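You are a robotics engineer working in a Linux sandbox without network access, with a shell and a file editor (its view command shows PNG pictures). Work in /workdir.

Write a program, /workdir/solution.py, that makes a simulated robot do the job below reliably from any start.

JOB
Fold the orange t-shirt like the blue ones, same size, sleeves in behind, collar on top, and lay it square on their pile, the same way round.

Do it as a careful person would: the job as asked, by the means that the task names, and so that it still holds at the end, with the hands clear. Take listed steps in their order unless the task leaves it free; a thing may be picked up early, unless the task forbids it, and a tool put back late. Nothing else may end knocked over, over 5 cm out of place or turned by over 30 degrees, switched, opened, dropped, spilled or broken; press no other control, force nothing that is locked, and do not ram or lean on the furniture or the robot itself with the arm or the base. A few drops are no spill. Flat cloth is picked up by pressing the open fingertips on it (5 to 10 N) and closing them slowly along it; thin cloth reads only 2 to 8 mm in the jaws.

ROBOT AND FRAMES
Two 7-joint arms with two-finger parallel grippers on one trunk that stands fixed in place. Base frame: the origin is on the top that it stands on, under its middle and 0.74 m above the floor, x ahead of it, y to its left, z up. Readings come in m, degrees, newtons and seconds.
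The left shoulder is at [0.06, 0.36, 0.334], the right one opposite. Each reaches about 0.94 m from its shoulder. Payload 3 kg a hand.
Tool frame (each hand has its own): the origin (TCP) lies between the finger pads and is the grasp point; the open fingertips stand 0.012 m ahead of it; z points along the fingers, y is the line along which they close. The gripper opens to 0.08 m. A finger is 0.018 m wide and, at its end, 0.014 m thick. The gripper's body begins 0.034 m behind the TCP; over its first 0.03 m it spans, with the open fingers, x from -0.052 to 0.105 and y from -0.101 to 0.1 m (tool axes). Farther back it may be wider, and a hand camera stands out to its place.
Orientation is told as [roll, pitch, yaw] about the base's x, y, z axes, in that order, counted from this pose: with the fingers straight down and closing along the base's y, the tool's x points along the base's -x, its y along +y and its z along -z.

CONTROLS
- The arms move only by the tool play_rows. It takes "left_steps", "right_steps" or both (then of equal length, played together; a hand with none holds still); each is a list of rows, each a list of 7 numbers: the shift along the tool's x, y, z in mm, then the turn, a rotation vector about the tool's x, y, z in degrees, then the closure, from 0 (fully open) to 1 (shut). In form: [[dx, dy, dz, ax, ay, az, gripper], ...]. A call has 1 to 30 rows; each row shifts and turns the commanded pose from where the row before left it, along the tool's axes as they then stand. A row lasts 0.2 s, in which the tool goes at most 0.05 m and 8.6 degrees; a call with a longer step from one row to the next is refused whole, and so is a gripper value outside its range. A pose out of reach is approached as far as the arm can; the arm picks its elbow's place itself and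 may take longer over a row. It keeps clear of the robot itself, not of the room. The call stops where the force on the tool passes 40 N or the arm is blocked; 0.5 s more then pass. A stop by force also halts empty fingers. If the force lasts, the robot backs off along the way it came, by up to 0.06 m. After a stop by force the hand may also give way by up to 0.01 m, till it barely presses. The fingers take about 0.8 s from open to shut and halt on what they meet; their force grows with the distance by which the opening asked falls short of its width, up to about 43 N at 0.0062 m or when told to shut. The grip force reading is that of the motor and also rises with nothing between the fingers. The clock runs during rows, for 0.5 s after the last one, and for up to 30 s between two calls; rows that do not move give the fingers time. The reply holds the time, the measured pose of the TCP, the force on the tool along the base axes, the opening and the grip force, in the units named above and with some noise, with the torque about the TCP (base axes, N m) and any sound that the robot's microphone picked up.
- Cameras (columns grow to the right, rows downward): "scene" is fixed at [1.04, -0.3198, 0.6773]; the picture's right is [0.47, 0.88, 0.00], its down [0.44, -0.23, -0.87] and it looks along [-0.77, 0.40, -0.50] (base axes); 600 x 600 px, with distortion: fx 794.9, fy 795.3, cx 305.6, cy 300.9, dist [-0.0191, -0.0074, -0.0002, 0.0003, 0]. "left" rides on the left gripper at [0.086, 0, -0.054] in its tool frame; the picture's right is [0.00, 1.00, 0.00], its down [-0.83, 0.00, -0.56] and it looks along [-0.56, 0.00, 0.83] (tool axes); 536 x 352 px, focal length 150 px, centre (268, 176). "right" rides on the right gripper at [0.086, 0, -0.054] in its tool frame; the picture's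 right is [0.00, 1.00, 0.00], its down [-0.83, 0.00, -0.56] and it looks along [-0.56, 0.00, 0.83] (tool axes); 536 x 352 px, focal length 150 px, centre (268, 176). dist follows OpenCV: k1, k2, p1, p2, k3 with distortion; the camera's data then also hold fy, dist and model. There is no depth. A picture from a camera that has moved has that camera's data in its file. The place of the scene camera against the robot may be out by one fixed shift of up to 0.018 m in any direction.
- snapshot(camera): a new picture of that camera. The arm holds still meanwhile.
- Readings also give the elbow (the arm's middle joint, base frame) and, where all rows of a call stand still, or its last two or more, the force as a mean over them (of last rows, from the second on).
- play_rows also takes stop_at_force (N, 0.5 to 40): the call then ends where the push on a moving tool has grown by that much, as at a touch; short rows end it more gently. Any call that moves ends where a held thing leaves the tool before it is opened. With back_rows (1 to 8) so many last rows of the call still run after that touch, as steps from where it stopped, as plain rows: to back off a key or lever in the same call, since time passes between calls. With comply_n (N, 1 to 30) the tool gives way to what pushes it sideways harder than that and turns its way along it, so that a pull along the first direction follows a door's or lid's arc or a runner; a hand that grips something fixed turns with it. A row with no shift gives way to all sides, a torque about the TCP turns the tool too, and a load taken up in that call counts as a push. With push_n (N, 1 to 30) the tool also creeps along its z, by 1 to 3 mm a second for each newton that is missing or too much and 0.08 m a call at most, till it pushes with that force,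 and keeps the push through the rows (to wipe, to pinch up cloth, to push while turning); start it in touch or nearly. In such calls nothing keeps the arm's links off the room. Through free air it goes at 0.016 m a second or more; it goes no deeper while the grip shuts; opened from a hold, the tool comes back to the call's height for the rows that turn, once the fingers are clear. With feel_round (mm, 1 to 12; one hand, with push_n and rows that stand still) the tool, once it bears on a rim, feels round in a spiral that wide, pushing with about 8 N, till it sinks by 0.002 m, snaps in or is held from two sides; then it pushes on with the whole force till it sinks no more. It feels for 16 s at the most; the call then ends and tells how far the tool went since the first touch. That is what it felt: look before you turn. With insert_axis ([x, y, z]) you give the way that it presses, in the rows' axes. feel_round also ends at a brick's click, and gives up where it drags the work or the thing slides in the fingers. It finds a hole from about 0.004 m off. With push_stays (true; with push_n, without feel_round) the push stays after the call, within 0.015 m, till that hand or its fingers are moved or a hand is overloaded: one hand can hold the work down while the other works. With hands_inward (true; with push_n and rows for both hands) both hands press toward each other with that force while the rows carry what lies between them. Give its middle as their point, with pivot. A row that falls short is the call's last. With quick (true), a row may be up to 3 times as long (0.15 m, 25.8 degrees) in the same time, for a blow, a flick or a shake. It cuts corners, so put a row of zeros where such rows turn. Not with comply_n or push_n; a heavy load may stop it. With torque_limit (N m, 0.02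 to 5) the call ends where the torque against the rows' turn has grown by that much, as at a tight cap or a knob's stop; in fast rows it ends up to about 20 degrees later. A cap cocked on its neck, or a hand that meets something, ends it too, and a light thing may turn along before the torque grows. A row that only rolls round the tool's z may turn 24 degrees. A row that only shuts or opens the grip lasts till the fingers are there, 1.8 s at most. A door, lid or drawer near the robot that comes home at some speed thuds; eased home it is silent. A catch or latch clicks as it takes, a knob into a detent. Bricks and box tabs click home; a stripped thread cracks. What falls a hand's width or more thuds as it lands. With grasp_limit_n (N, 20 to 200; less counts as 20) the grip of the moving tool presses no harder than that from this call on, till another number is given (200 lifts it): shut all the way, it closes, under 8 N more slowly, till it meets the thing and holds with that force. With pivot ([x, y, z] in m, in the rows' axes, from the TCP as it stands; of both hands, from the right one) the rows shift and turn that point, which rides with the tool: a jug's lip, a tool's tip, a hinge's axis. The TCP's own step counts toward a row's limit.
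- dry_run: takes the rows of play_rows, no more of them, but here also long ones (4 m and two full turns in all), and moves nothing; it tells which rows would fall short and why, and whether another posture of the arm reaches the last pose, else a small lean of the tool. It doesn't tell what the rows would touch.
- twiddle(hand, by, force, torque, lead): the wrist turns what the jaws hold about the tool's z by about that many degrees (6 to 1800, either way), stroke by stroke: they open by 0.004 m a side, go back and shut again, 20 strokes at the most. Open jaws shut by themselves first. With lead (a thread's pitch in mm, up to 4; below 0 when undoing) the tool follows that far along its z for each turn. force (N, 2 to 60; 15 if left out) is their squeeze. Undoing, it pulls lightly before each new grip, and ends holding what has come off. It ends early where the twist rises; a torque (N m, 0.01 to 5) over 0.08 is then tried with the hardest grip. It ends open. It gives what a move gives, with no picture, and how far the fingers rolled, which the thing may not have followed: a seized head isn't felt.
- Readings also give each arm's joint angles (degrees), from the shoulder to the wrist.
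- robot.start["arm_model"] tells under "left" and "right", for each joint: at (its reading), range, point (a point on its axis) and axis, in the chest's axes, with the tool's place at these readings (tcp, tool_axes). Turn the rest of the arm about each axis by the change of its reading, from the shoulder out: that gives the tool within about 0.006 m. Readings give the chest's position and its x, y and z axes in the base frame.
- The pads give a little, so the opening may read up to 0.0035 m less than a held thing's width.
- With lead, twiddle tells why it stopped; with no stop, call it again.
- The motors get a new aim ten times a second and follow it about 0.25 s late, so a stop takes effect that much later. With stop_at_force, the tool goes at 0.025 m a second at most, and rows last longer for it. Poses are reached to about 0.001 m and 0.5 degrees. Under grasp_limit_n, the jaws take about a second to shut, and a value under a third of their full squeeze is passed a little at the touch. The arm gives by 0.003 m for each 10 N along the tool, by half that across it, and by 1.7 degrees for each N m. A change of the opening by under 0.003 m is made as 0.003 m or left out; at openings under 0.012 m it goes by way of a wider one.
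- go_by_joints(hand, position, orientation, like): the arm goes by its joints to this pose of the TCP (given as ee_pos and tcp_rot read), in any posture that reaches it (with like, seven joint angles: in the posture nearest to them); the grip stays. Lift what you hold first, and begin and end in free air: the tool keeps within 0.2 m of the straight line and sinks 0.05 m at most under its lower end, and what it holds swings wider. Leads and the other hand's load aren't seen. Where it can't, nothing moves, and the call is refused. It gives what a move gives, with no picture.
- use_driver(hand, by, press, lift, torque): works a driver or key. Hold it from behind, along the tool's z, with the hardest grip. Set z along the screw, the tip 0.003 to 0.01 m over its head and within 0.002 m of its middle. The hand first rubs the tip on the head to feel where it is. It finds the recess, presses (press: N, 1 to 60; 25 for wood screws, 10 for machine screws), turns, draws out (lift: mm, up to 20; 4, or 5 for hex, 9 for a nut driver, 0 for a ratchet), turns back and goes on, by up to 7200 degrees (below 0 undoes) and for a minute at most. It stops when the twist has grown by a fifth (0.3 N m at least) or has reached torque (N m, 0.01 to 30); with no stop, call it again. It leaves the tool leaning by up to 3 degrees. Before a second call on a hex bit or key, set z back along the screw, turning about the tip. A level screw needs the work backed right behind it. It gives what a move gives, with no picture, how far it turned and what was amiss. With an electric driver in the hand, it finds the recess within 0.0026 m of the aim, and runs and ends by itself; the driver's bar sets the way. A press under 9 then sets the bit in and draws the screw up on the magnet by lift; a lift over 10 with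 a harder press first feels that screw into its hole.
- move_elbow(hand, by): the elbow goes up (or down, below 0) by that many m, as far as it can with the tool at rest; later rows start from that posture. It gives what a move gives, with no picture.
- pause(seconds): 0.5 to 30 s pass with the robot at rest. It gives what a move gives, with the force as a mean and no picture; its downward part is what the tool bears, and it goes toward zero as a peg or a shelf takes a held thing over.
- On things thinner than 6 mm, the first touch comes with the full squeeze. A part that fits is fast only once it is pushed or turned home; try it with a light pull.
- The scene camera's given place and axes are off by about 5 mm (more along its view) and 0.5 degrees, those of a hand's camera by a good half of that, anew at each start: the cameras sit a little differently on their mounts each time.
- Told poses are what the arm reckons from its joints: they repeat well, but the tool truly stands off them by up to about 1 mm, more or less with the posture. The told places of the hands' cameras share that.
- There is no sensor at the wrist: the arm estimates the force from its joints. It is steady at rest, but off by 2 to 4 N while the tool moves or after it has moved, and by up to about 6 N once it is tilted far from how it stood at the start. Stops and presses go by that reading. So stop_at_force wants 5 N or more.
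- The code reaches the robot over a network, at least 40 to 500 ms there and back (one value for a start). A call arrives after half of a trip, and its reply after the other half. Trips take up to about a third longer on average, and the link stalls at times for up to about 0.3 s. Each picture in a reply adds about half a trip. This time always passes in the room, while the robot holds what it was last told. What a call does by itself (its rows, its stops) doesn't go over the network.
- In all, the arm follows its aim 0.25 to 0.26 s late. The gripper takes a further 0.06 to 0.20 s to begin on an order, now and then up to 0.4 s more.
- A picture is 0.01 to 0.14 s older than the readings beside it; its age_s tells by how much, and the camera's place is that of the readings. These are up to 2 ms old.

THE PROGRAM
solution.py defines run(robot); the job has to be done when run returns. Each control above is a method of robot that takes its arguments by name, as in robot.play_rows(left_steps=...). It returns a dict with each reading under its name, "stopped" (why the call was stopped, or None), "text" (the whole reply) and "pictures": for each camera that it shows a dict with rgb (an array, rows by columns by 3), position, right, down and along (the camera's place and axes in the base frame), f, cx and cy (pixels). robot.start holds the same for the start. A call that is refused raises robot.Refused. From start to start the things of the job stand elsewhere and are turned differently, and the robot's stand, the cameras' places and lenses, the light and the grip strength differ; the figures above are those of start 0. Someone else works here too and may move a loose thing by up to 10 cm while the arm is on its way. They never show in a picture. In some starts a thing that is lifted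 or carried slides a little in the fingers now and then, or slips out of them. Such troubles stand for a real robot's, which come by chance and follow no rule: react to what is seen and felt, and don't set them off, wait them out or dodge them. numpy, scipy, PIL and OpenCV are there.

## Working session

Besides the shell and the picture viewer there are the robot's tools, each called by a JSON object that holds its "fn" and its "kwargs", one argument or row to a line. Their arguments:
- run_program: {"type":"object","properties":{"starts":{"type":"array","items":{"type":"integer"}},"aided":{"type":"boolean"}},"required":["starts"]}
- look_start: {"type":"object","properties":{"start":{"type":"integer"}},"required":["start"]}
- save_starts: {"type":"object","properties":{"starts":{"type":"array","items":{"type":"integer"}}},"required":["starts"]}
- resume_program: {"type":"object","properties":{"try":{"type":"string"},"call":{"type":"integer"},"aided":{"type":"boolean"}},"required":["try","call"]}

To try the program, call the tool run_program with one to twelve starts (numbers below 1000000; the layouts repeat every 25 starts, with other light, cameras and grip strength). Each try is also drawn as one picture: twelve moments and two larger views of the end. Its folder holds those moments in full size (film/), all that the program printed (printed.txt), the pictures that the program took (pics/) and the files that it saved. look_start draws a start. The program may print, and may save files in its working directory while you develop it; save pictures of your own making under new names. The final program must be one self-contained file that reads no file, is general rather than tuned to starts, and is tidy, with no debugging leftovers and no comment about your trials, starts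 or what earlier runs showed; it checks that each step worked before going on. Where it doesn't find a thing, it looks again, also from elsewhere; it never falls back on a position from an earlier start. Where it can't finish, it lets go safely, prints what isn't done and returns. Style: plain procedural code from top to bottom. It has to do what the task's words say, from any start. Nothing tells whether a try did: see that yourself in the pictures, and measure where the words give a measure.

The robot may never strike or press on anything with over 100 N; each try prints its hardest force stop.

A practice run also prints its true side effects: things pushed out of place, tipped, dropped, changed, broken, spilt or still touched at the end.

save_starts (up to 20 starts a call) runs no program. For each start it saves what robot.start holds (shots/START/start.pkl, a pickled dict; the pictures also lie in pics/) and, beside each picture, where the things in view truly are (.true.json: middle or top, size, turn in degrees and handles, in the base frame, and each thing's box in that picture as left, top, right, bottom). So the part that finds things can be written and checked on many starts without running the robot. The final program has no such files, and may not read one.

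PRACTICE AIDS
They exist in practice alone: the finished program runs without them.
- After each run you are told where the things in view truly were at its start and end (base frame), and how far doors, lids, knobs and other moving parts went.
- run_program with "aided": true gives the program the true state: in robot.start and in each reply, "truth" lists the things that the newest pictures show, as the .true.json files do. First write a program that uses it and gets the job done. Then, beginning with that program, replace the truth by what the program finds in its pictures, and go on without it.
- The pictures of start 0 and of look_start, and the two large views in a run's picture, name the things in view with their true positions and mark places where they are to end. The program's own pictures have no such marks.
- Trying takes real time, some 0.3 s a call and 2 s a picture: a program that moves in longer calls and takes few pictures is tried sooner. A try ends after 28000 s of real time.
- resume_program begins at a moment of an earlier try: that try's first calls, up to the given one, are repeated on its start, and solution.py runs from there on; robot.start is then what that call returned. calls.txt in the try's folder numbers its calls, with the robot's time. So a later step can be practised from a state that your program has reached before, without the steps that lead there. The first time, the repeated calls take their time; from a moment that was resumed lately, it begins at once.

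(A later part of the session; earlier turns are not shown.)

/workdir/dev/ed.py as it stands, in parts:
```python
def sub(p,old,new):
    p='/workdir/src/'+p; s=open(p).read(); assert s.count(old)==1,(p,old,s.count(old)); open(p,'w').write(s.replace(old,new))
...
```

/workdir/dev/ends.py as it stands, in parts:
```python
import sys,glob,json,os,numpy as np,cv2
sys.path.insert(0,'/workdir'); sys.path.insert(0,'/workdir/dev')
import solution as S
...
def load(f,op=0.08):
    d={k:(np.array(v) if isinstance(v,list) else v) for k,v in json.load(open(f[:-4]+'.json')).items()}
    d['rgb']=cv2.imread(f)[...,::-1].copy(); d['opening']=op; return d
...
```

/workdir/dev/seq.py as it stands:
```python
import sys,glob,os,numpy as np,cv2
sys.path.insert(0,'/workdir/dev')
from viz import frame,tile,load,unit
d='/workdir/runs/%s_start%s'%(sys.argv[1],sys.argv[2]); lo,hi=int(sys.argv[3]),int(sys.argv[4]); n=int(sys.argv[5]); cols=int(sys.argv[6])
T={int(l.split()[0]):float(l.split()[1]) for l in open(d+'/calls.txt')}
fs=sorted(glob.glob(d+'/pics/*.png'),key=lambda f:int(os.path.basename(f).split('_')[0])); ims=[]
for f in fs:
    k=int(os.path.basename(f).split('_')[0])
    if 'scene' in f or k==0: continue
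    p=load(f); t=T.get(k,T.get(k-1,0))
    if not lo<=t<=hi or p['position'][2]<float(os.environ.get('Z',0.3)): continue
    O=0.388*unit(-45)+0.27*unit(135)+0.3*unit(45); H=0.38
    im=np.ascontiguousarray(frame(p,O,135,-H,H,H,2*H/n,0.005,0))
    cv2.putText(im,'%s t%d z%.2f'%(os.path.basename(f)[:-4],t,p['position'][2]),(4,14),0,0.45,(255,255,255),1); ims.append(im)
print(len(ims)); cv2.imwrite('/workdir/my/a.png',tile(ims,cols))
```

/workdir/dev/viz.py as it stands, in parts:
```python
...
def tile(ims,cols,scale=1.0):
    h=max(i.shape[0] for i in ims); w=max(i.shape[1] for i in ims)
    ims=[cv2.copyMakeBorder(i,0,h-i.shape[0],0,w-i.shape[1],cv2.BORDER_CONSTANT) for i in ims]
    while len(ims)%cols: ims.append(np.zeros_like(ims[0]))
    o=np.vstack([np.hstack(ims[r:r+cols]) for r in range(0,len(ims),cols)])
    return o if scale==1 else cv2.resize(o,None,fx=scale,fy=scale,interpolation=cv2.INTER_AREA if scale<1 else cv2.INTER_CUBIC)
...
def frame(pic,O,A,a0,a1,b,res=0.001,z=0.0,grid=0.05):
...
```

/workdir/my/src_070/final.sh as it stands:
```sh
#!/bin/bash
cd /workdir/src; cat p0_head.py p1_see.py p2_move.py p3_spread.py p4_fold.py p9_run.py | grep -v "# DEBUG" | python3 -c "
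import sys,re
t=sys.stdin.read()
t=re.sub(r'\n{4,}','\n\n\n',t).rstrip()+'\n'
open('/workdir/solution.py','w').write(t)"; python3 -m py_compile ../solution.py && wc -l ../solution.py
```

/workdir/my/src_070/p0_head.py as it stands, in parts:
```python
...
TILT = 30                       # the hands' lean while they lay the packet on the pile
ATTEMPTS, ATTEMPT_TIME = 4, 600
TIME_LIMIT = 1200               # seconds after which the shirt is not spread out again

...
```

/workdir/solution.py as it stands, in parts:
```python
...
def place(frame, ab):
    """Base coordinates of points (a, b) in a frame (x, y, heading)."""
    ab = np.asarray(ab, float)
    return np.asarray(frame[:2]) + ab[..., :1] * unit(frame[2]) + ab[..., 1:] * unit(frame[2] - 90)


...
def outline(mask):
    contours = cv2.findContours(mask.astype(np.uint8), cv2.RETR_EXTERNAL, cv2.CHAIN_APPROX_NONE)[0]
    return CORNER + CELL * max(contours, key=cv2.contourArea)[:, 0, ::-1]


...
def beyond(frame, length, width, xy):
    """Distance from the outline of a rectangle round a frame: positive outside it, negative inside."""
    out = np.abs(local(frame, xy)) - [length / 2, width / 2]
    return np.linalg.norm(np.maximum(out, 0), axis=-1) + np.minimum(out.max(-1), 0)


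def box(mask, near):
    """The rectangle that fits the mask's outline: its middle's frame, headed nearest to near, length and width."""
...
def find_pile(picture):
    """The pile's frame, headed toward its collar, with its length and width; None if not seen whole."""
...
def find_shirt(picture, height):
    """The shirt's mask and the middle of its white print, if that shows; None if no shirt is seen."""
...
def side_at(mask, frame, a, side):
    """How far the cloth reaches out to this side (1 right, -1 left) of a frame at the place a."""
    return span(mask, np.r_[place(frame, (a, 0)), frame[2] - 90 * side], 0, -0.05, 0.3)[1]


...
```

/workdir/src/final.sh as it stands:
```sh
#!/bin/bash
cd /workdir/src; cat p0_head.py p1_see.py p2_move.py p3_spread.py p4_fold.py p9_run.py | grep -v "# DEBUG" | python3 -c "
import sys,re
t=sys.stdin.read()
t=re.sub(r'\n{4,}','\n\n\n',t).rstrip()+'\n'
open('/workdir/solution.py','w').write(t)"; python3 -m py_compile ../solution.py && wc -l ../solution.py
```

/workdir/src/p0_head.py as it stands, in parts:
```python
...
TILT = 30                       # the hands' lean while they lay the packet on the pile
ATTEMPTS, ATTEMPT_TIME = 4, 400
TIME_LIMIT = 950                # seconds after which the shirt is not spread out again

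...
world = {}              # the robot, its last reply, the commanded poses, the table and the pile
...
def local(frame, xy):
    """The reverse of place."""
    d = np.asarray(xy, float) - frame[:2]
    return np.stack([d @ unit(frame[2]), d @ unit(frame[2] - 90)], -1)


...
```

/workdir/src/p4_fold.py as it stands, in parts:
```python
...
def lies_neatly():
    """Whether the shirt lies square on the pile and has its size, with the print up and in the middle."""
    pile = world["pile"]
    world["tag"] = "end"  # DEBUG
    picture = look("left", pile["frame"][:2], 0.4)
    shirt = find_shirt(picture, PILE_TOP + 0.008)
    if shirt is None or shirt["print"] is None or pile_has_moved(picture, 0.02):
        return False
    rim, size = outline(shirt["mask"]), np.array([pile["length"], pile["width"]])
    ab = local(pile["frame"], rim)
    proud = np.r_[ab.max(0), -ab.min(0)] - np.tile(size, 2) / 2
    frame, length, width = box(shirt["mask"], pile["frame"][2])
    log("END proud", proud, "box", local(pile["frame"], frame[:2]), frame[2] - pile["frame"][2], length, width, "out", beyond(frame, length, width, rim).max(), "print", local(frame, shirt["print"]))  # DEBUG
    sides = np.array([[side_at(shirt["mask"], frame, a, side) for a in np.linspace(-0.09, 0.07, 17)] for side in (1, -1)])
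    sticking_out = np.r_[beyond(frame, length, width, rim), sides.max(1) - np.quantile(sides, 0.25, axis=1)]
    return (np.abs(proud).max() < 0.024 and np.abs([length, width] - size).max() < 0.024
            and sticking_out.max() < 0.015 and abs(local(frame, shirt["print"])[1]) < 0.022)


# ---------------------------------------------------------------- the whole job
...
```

```bash
cd /workdir; python3 dev/ends.py 071; cp my/a.png my/c.png; python3 dev/seq.py 071 215 0 1400 266 7; cp my/a.png my/b.png;  python3 dev/seq.py 071 221 0 1400 300 6
```

```text
212 pile [0.225 0.184] proud [-0.003 -0.009  0.011  0.012] size 0.217 0.172 turn 4.5 out 0.009 bulge [0.003 0.003] print [-0.033  0.002]
213 pile [0.228 0.188] proud [ 0.002 -0.001  0.016  0.005] size 0.233 0.183 turn -2.6 out 0.009 bulge [0.006 0.006] print [-0.029  0.014]
214 pile [0.227 0.188] proud [-0.012  0.021  0.015  0.009] size 0.211 0.195 turn -9.2 out 0.007 bulge [0.008 0.005] print [-0.036  0.013]
216 pile [0.223 0.183] proud [0.005 0.002 0.009 0.021] size 0.224 0.189 turn 2.4 out 0.010 bulge [0.009 0.013] print [-0.032 -0.009]
217 pile [0.222 0.183] proud [0.    0.003 0.003 0.01 ] size 0.215 0.190 turn -2.3 out 0.006 bulge [0.003 0.004] print [-0.043 -0.017]
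218 pile [0.221 0.183] proud [ 0.003  0.006  0.012 -0.002] size 0.224 0.169 turn -5.3 out 0.007 bulge [0.007 0.003] print [-0.029  0.002]
219 pile [0.222 0.183] proud [0.007 0.003 0.007 0.001] size 0.226 0.181 turn 0.8 out 0.009 bulge [0.004 0.003] print [-0.027 -0.006]
220 pile [0.223 0.185] proud [0.005 0.005 0.006 0.008] size 0.224 0.187 turn 2.7 out 0.006 bulge [0.004 0.005] print [-0.031 -0.018]
222 pile [0.227 0.186] proud [0.011 0.006 0.006 0.013] size 0.230 0.190 turn -1.9 out 0.010 bulge [0.007 0.012] print [-0.031 -0.006]
223 pile [0.226 0.185] proud [0.004 0.012 0.003 0.015] size 0.222 0.195 turn 2.6 out 0.009 bulge [0.013 0.009] print [-0.034  0.004]
27
24
```

View /workdir/my/c.png

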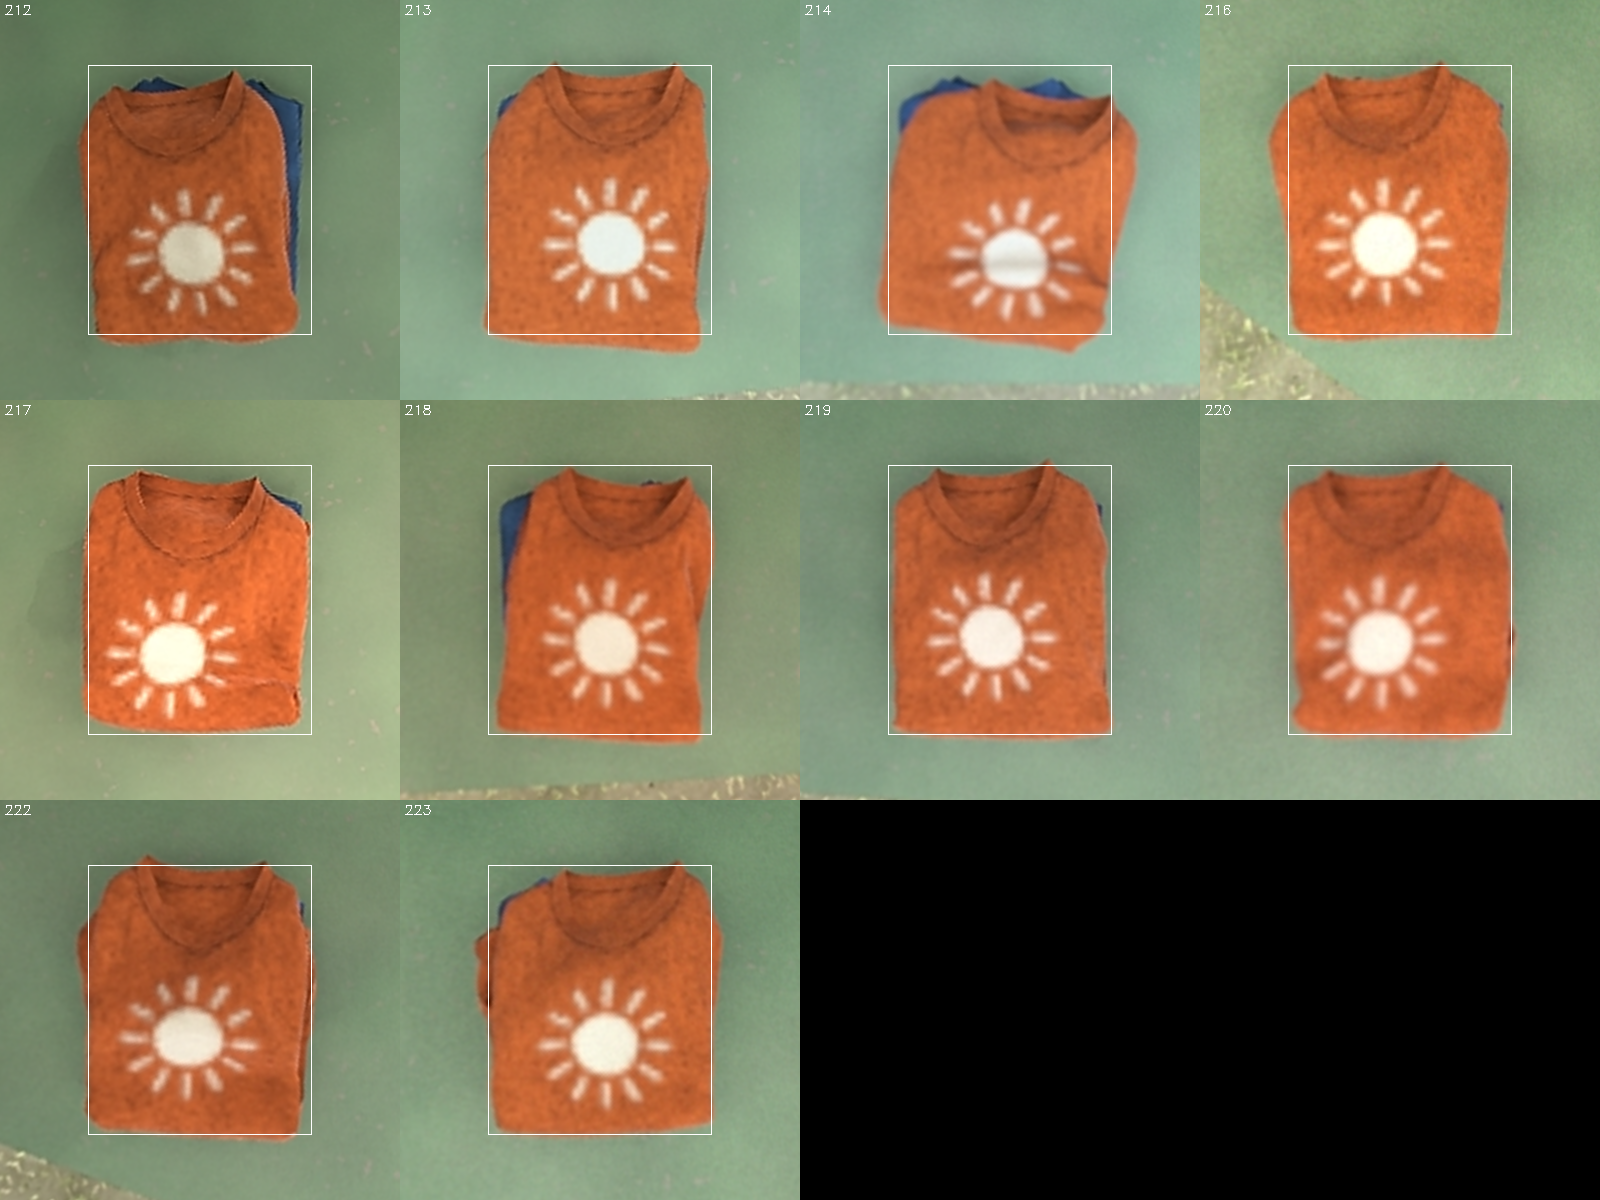

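View /workdir/my/b.png

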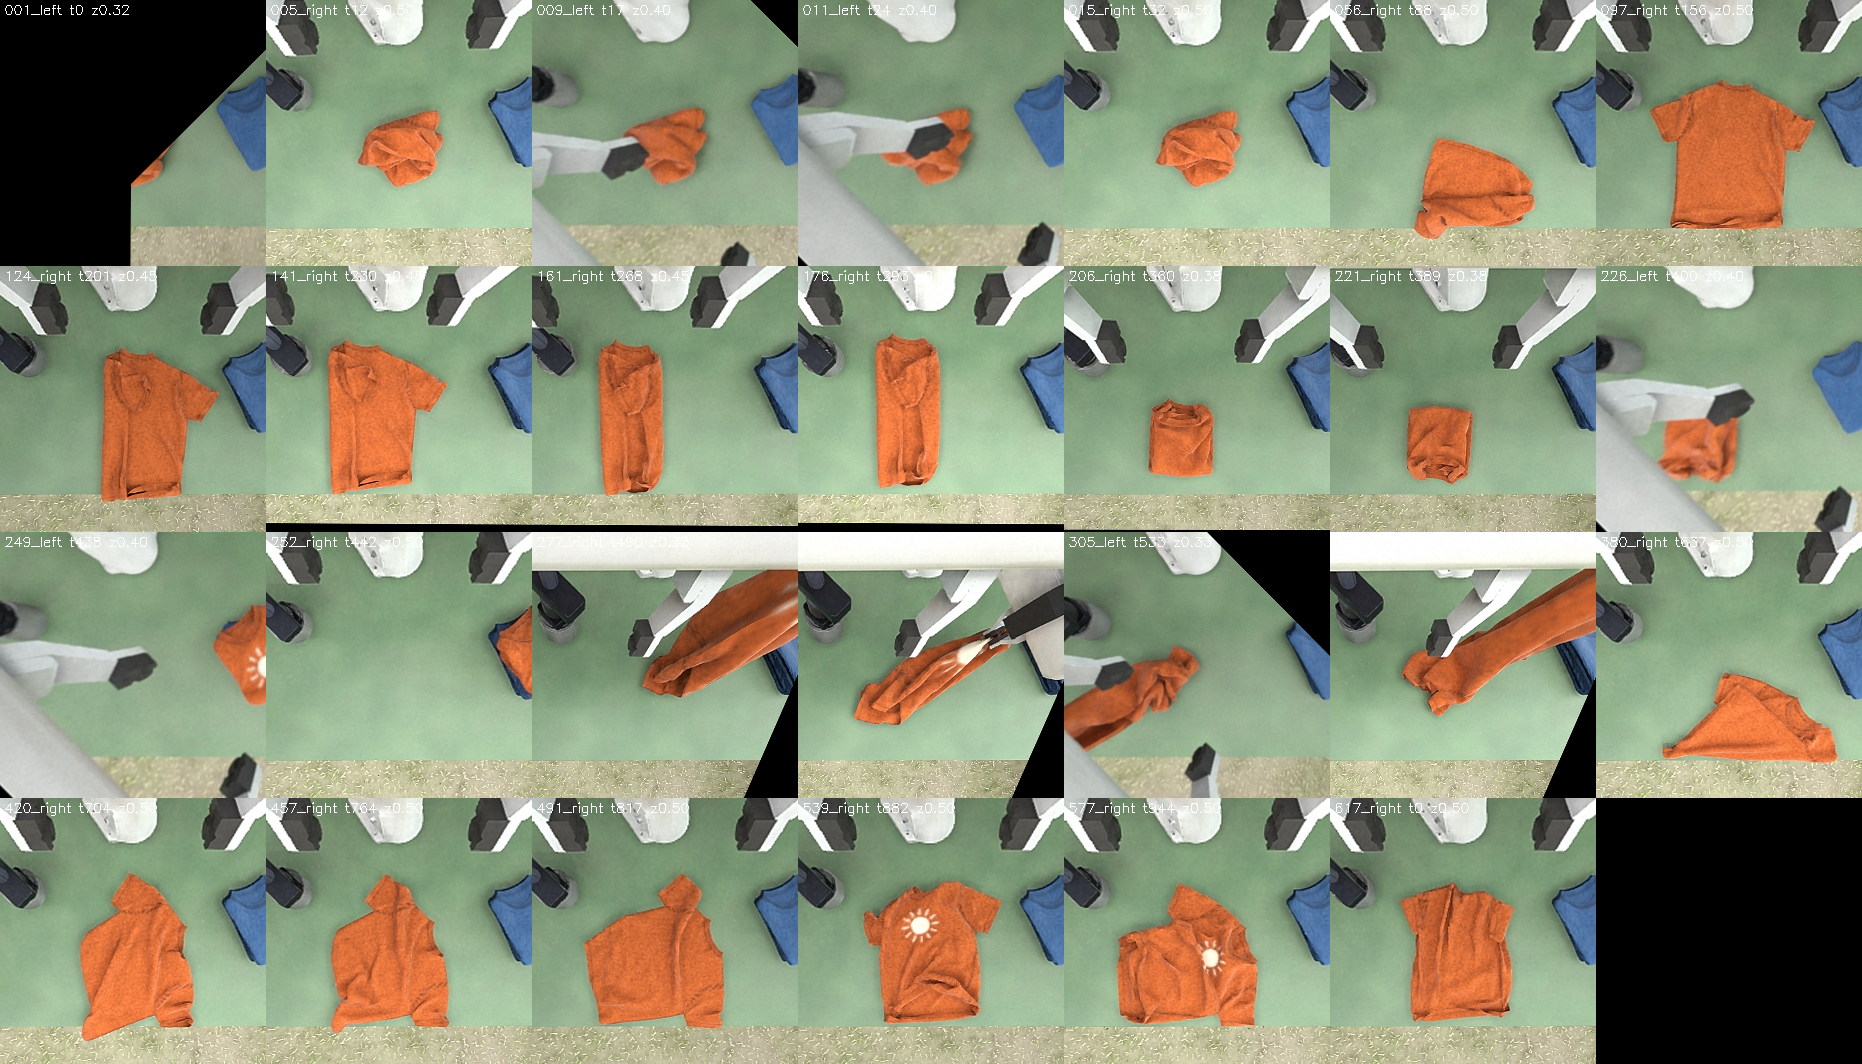

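View /workdir/my/a.png

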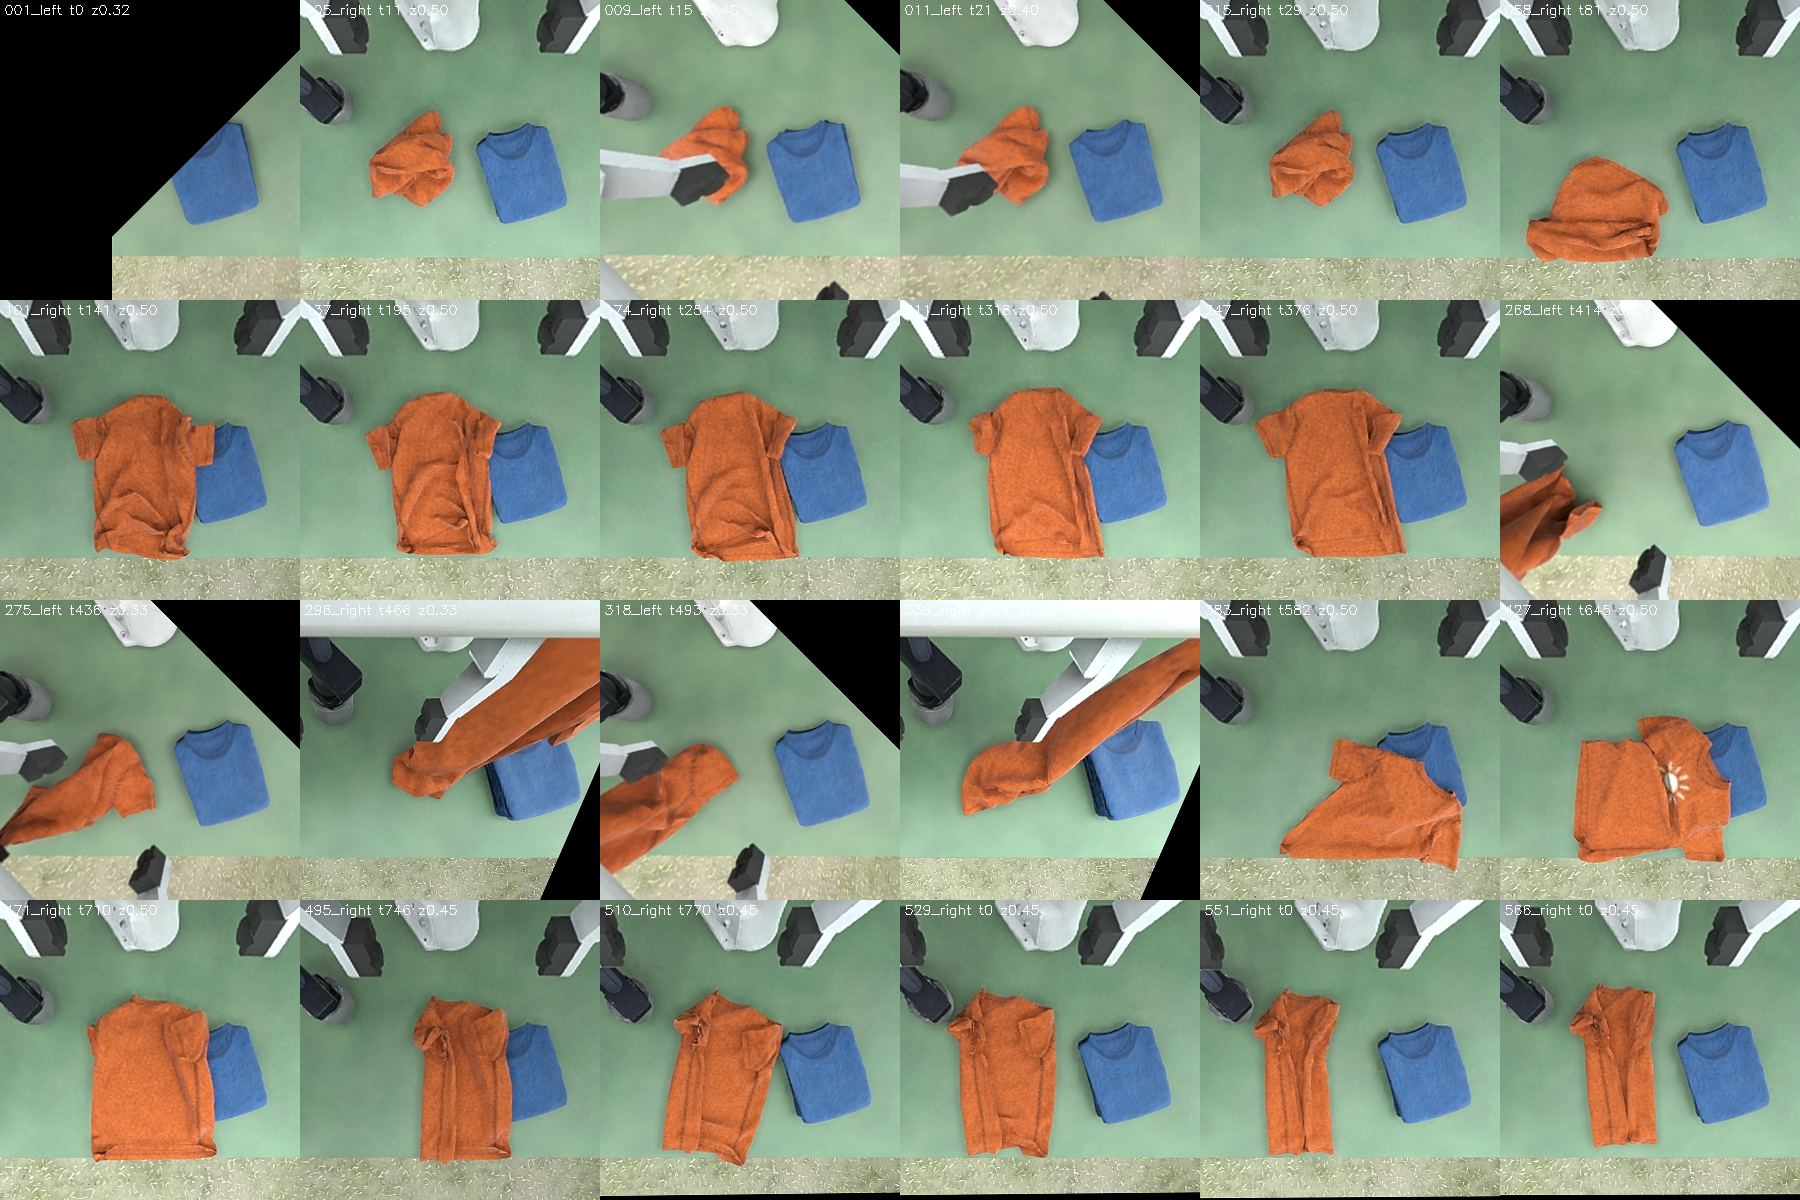

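```bash
cd /workdir; cat > /tmp/e.py <<'EOF'
import sys; sys.path.insert(0,'/workdir/dev')
from ed import sub
sub('p0_head.py','''ATTEMPTS, ATTEMPT_TIME = 4, 400
TIME_LIMIT = 950 ''','''ATTEMPTS, ATTEMPT_TIME = 4, 600
TIME_LIMIT = 2600''')
sub('p4_fold.py','''    return (np.abs(proud).max() < 0.024 and np.abs([length, width] - size).max() < 0.024
            and sticking_out''','''    return (np.abs(proud).max() < 0.024 and np.abs([length, width] - size).max() < 0.024
            and abs(frame[2] - pile["frame"][2]) < 8
            and sticking_out''')
EOF
python3 /tmp/e.py; src/final.sh; python3 dev/undef.py; diff my/solution_071.py solution.py
cat > /tmp/k.py <<'EOF'
import sys,glob,os,numpy as np,cv2
sys.path.insert(0,'/workdir'); sys.path.insert(0,'/workdir/dev')
import solution as S
from ends import load
from viz import frame,tile
def check(pile_f,end_f):
    S.world['pile']=S.find_pile(load(pile_f)); p=load(end_f); S.look=lambda *a:p
    return bool(S.lies_neatly()),p
for d in sorted(glob.glob('/workdir/runs/07[01]_start*')):
    if 'lies folded' not in open(d+'/printed.txt').read(): continue
    fs=sorted(glob.glob(d+'/pics/*_left.png'),key=lambda f:int(os.path.basename(f).split('_')[0]))
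    print(d[-3:],check(fs[-2],fs[-1])[0],end='; ')
d='/workdir/runs/071_start215/pics/'; ok,p=check(d+'226_left.png',d+'249_left.png'); pile=S.world['pile']
sh=S.find_shirt(p,S.PILE_TOP+0.008); m=sh['mask']; rim=S.outline(m); size=np.array([pile['length'],pile['width']])
ab=S.local(pile['frame'],rim); fr,l,w=S.box(m,pile['frame'][2])
e=np.array([[S.side_at(m,fr,a,s) for a in np.linspace(-0.09,0.07,17)] for s in (1,-1)])
print('\n215',ok,np.round(np.r_[ab.max(0),-ab.min(0)]-np.tile(size,2)/2,3),round(l,3),round(w,3),round(fr[2]-pile['frame'][2],1),round(S.beyond(fr,l,w,rim).max(),3),np.round(e.max(1)-np.quantile(e,0.25,axis=1),3),np.round(S.local(fr,sh['print']),3))
cv2.imwrite('/workdir/my/a.png',frame(p,pile['frame'][:2],pile['frame'][2],-.17,.17,.17,.34/500,0.055,0))
EOF
python3 /tmp/k.py; grep -n "DEBUG\|open(\|pickle" solution.py | grep -v "_open(\|opening"
```

```text
1251 ../solution.py
undefined run {'refusal'}
unused top set()
20,21c20,21
< ATTEMPTS, ATTEMPT_TIME = 4, 400
< TIME_LIMIT = 950                # seconds after which the shirt is not spread out again
---
> ATTEMPTS, ATTEMPT_TIME = 4, 600
> TIME_LIMIT = 2600               # seconds after which the shirt is not spread out again
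1208a1209
>             and abs(frame[2] - pile["frame"][2]) < 8
201 True; 202 True; 204 True; 205 True; 206 True; 207 True; 208 True; 209 True; 210 True; 211 True; 212 True; 213 True; 214 False; 216 True; 217 True; 218 True; 219 True; 220 True; 222 True; 223 True; 
215 False [0.001 0.005 0.006 0.008] 0.213 0.186 3.5 0.015 [0.009 0.006] [-0.029 -0.002]
```

View /workdir/my/a.png

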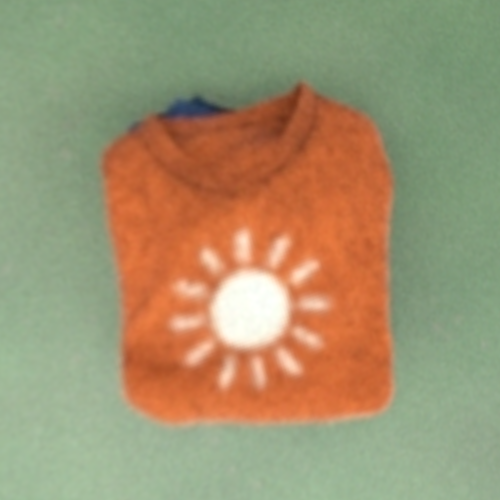

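View /workdir/runs/071_start214/film.png

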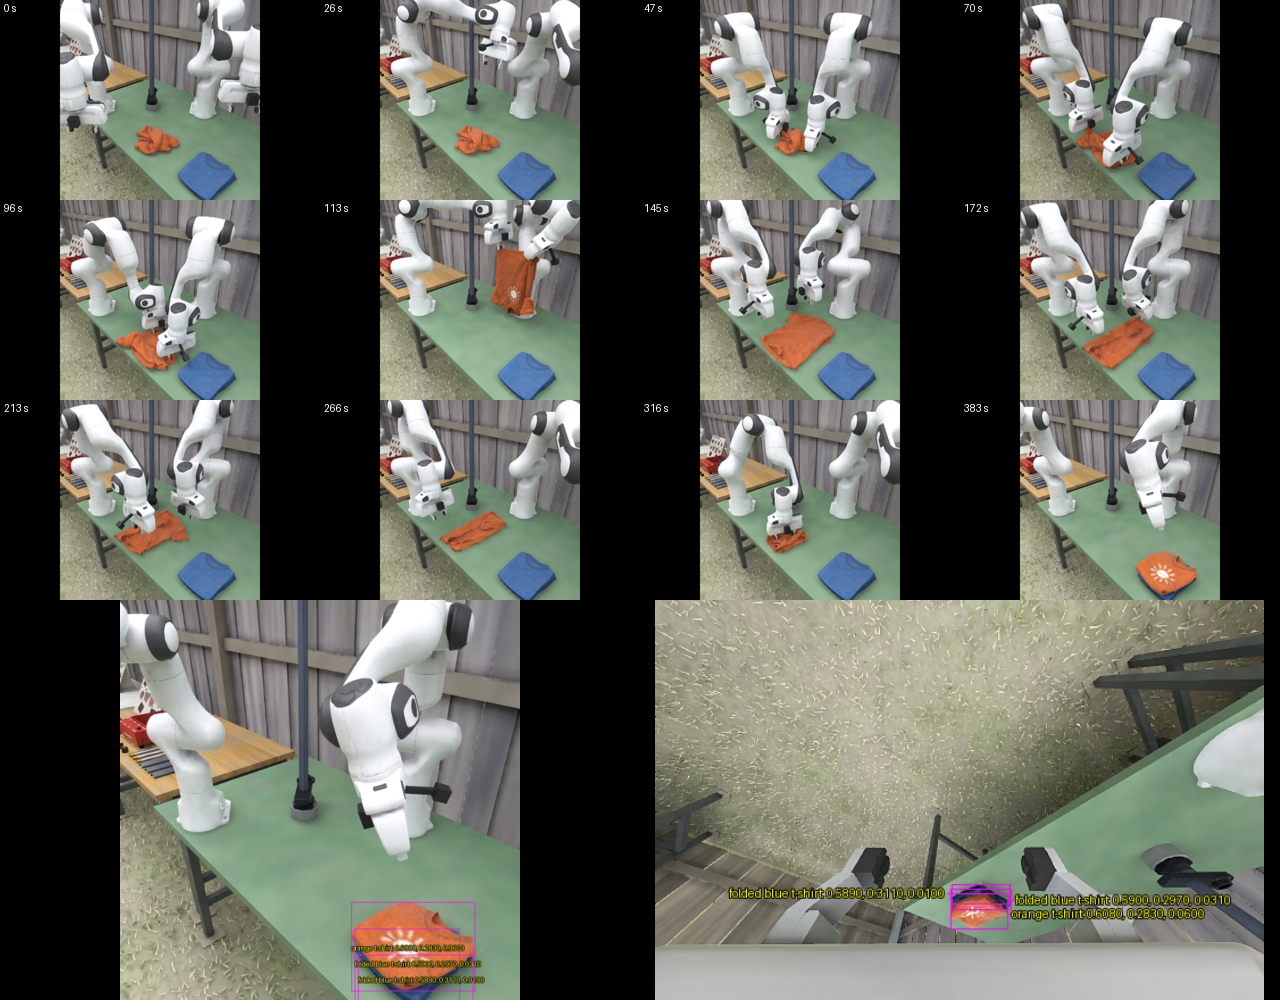

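```bash
cd /workdir; cat > /tmp/e.py <<'EOF'
import sys; sys.path.insert(0,'/workdir/dev')
from ed import sub
sub('p4_fold.py','''    sticking_out = np.r_[beyond(frame, length, width, rim), sides.max(1) - np.quantile(sides, 0.25, axis=1)]
    return (np.abs(proud).max() < 0.024 and np.abs([length, width] - size).max() < 0.024
            and abs(frame[2] - pile["frame"][2]) < 8
            and sticking_out.max() < 0.015 and abs(local(frame, shirt["print"])[1]) < 0.022)
''','''    with_collar = np.r_[place(frame, (0.003, 0)), frame[2]]
    sticking_out = np.r_[beyond(with_collar, length + 0.006, width, rim), sides.max(1) - np.quantile(sides, 0.25, axis=1)]
    square = np.abs(proud).max() < 0.024 and abs(frame[2] - pile["frame"][2]) < 8
    return (square and np.abs([length, width] - size).max() < 0.024
            and sticking_out.max() < 0.015 and abs(local(frame, shirt["print"])[1]) < 0.022)
''')
EOF
python3 /tmp/e.py; src/final.sh; cat >> /tmp/k.py <<'EOF'
import pickle
d='/workdir/runs/070_start207/pics/'; print('207 first',check(d+'236_left.png',d+'261_left.png')[0])
for f in sorted(glob.glob('/workdir/runs/06[5-9]_start*/v*_left_end.pkl')):
    D=pickle.load(open(f,'rb')); S.world.update(table=D['table'],pile=D['pile']); S.look=lambda *a:D['pic']
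    if not S.lies_neatly(): print('rejected',f.split('/')[3])
EOF
python3 /tmp/k.py; diff my/solution_071.py solution.py; python3 -c "import ast;ast.parse(open('/workdir/solution.py').read())"; grep -c DEBUG solution.py; sed -n '/^def lies_neatly/,/^# ----/p' solution.py; cp solution.py my/solution_final.py
```

```text
1252 ../solution.py
201 True; 202 True; 204 True; 205 True; 206 True; 207 True; 208 True; 209 True; 210 True; 211 True; 212 True; 213 True; 214 False; 216 True; 217 True; 218 True; 219 True; 220 True; 222 True; 223 True; 
215 True [0.001 0.005 0.006 0.008] 0.213 0.186 3.5 0.015 [0.009 0.006] [-0.029 -0.002]
207 first False
rejected 065_start75
rejected 065_start79
rejected 065_start86
rejected 068_start125
rejected 068_start93
rejected 068_start97
rejected 069_start196
20,21c20,21
< ATTEMPTS, ATTEMPT_TIME = 4, 400
< TIME_LIMIT = 950                # seconds after which the shirt is not spread out again
---
> ATTEMPTS, ATTEMPT_TIME = 4, 600
> TIME_LIMIT = 2600               # seconds after which the shirt is not spread out again
1207,1208c1207,1210
<     sticking_out = np.r_[beyond(frame, length, width, rim), sides.max(1) - np.quantile(sides, 0.25, axis=1)]
<     return (np.abs(proud).max() < 0.024 and np.abs([length, width] - size).max() < 0.024
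---
>     with_collar = np.r_[place(frame, (0.003, 0)), frame[2]]
>     sticking_out = np.r_[beyond(with_collar, length + 0.006, width, rim), sides.max(1) - np.quantile(sides, 0.25, axis=1)]
>     square = np.abs(proud).max() < 0.024 and abs(frame[2] - pile["frame"][2]) < 8
>     return (square and np.abs([length, width] - size).max() < 0.024
0
def lies_neatly():
    """Whether the shirt lies square on the pile and has its size, with the print up and in the middle."""
    pile = world["pile"]
    picture = look("left", pile["frame"][:2], 0.4)
    shirt = find_shirt(picture, PILE_TOP + 0.008)
    if shirt is None or shirt["print"] is None or pile_has_moved(picture, 0.02):
        return False
    rim, size = outline(shirt["mask"]), np.array([pile["length"], pile["width"]])
    ab = local(pile["frame"], rim)
    proud = np.r_[ab.max(0), -ab.min(0)] - np.tile(size, 2) / 2
    frame, length, width = box(shirt["mask"], pile["frame"][2])
    sides = np.array([[side_at(shirt["mask"], frame, a, side) for a in np.linspace(-0.09, 0.07, 17)] for side in (1, -1)])
    with_collar = np.r_[place(frame, (0.003, 0)), frame[2]]
    sticking_out = np.r_[beyond(with_collar, length + 0.006, width, rim), sides.max(1) - np.quantile(sides, 0.25, axis=1)]
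    square = np.abs(proud).max() < 0.024 and abs(frame[2] - pile["frame"][2]) < 8
    return (square and np.abs([length, width] - size).max() < 0.024
            and sticking_out.max() < 0.015 and abs(local(frame, shirt["print"])[1]) < 0.022)


# ---------------------------------------------------------------- the whole job
```

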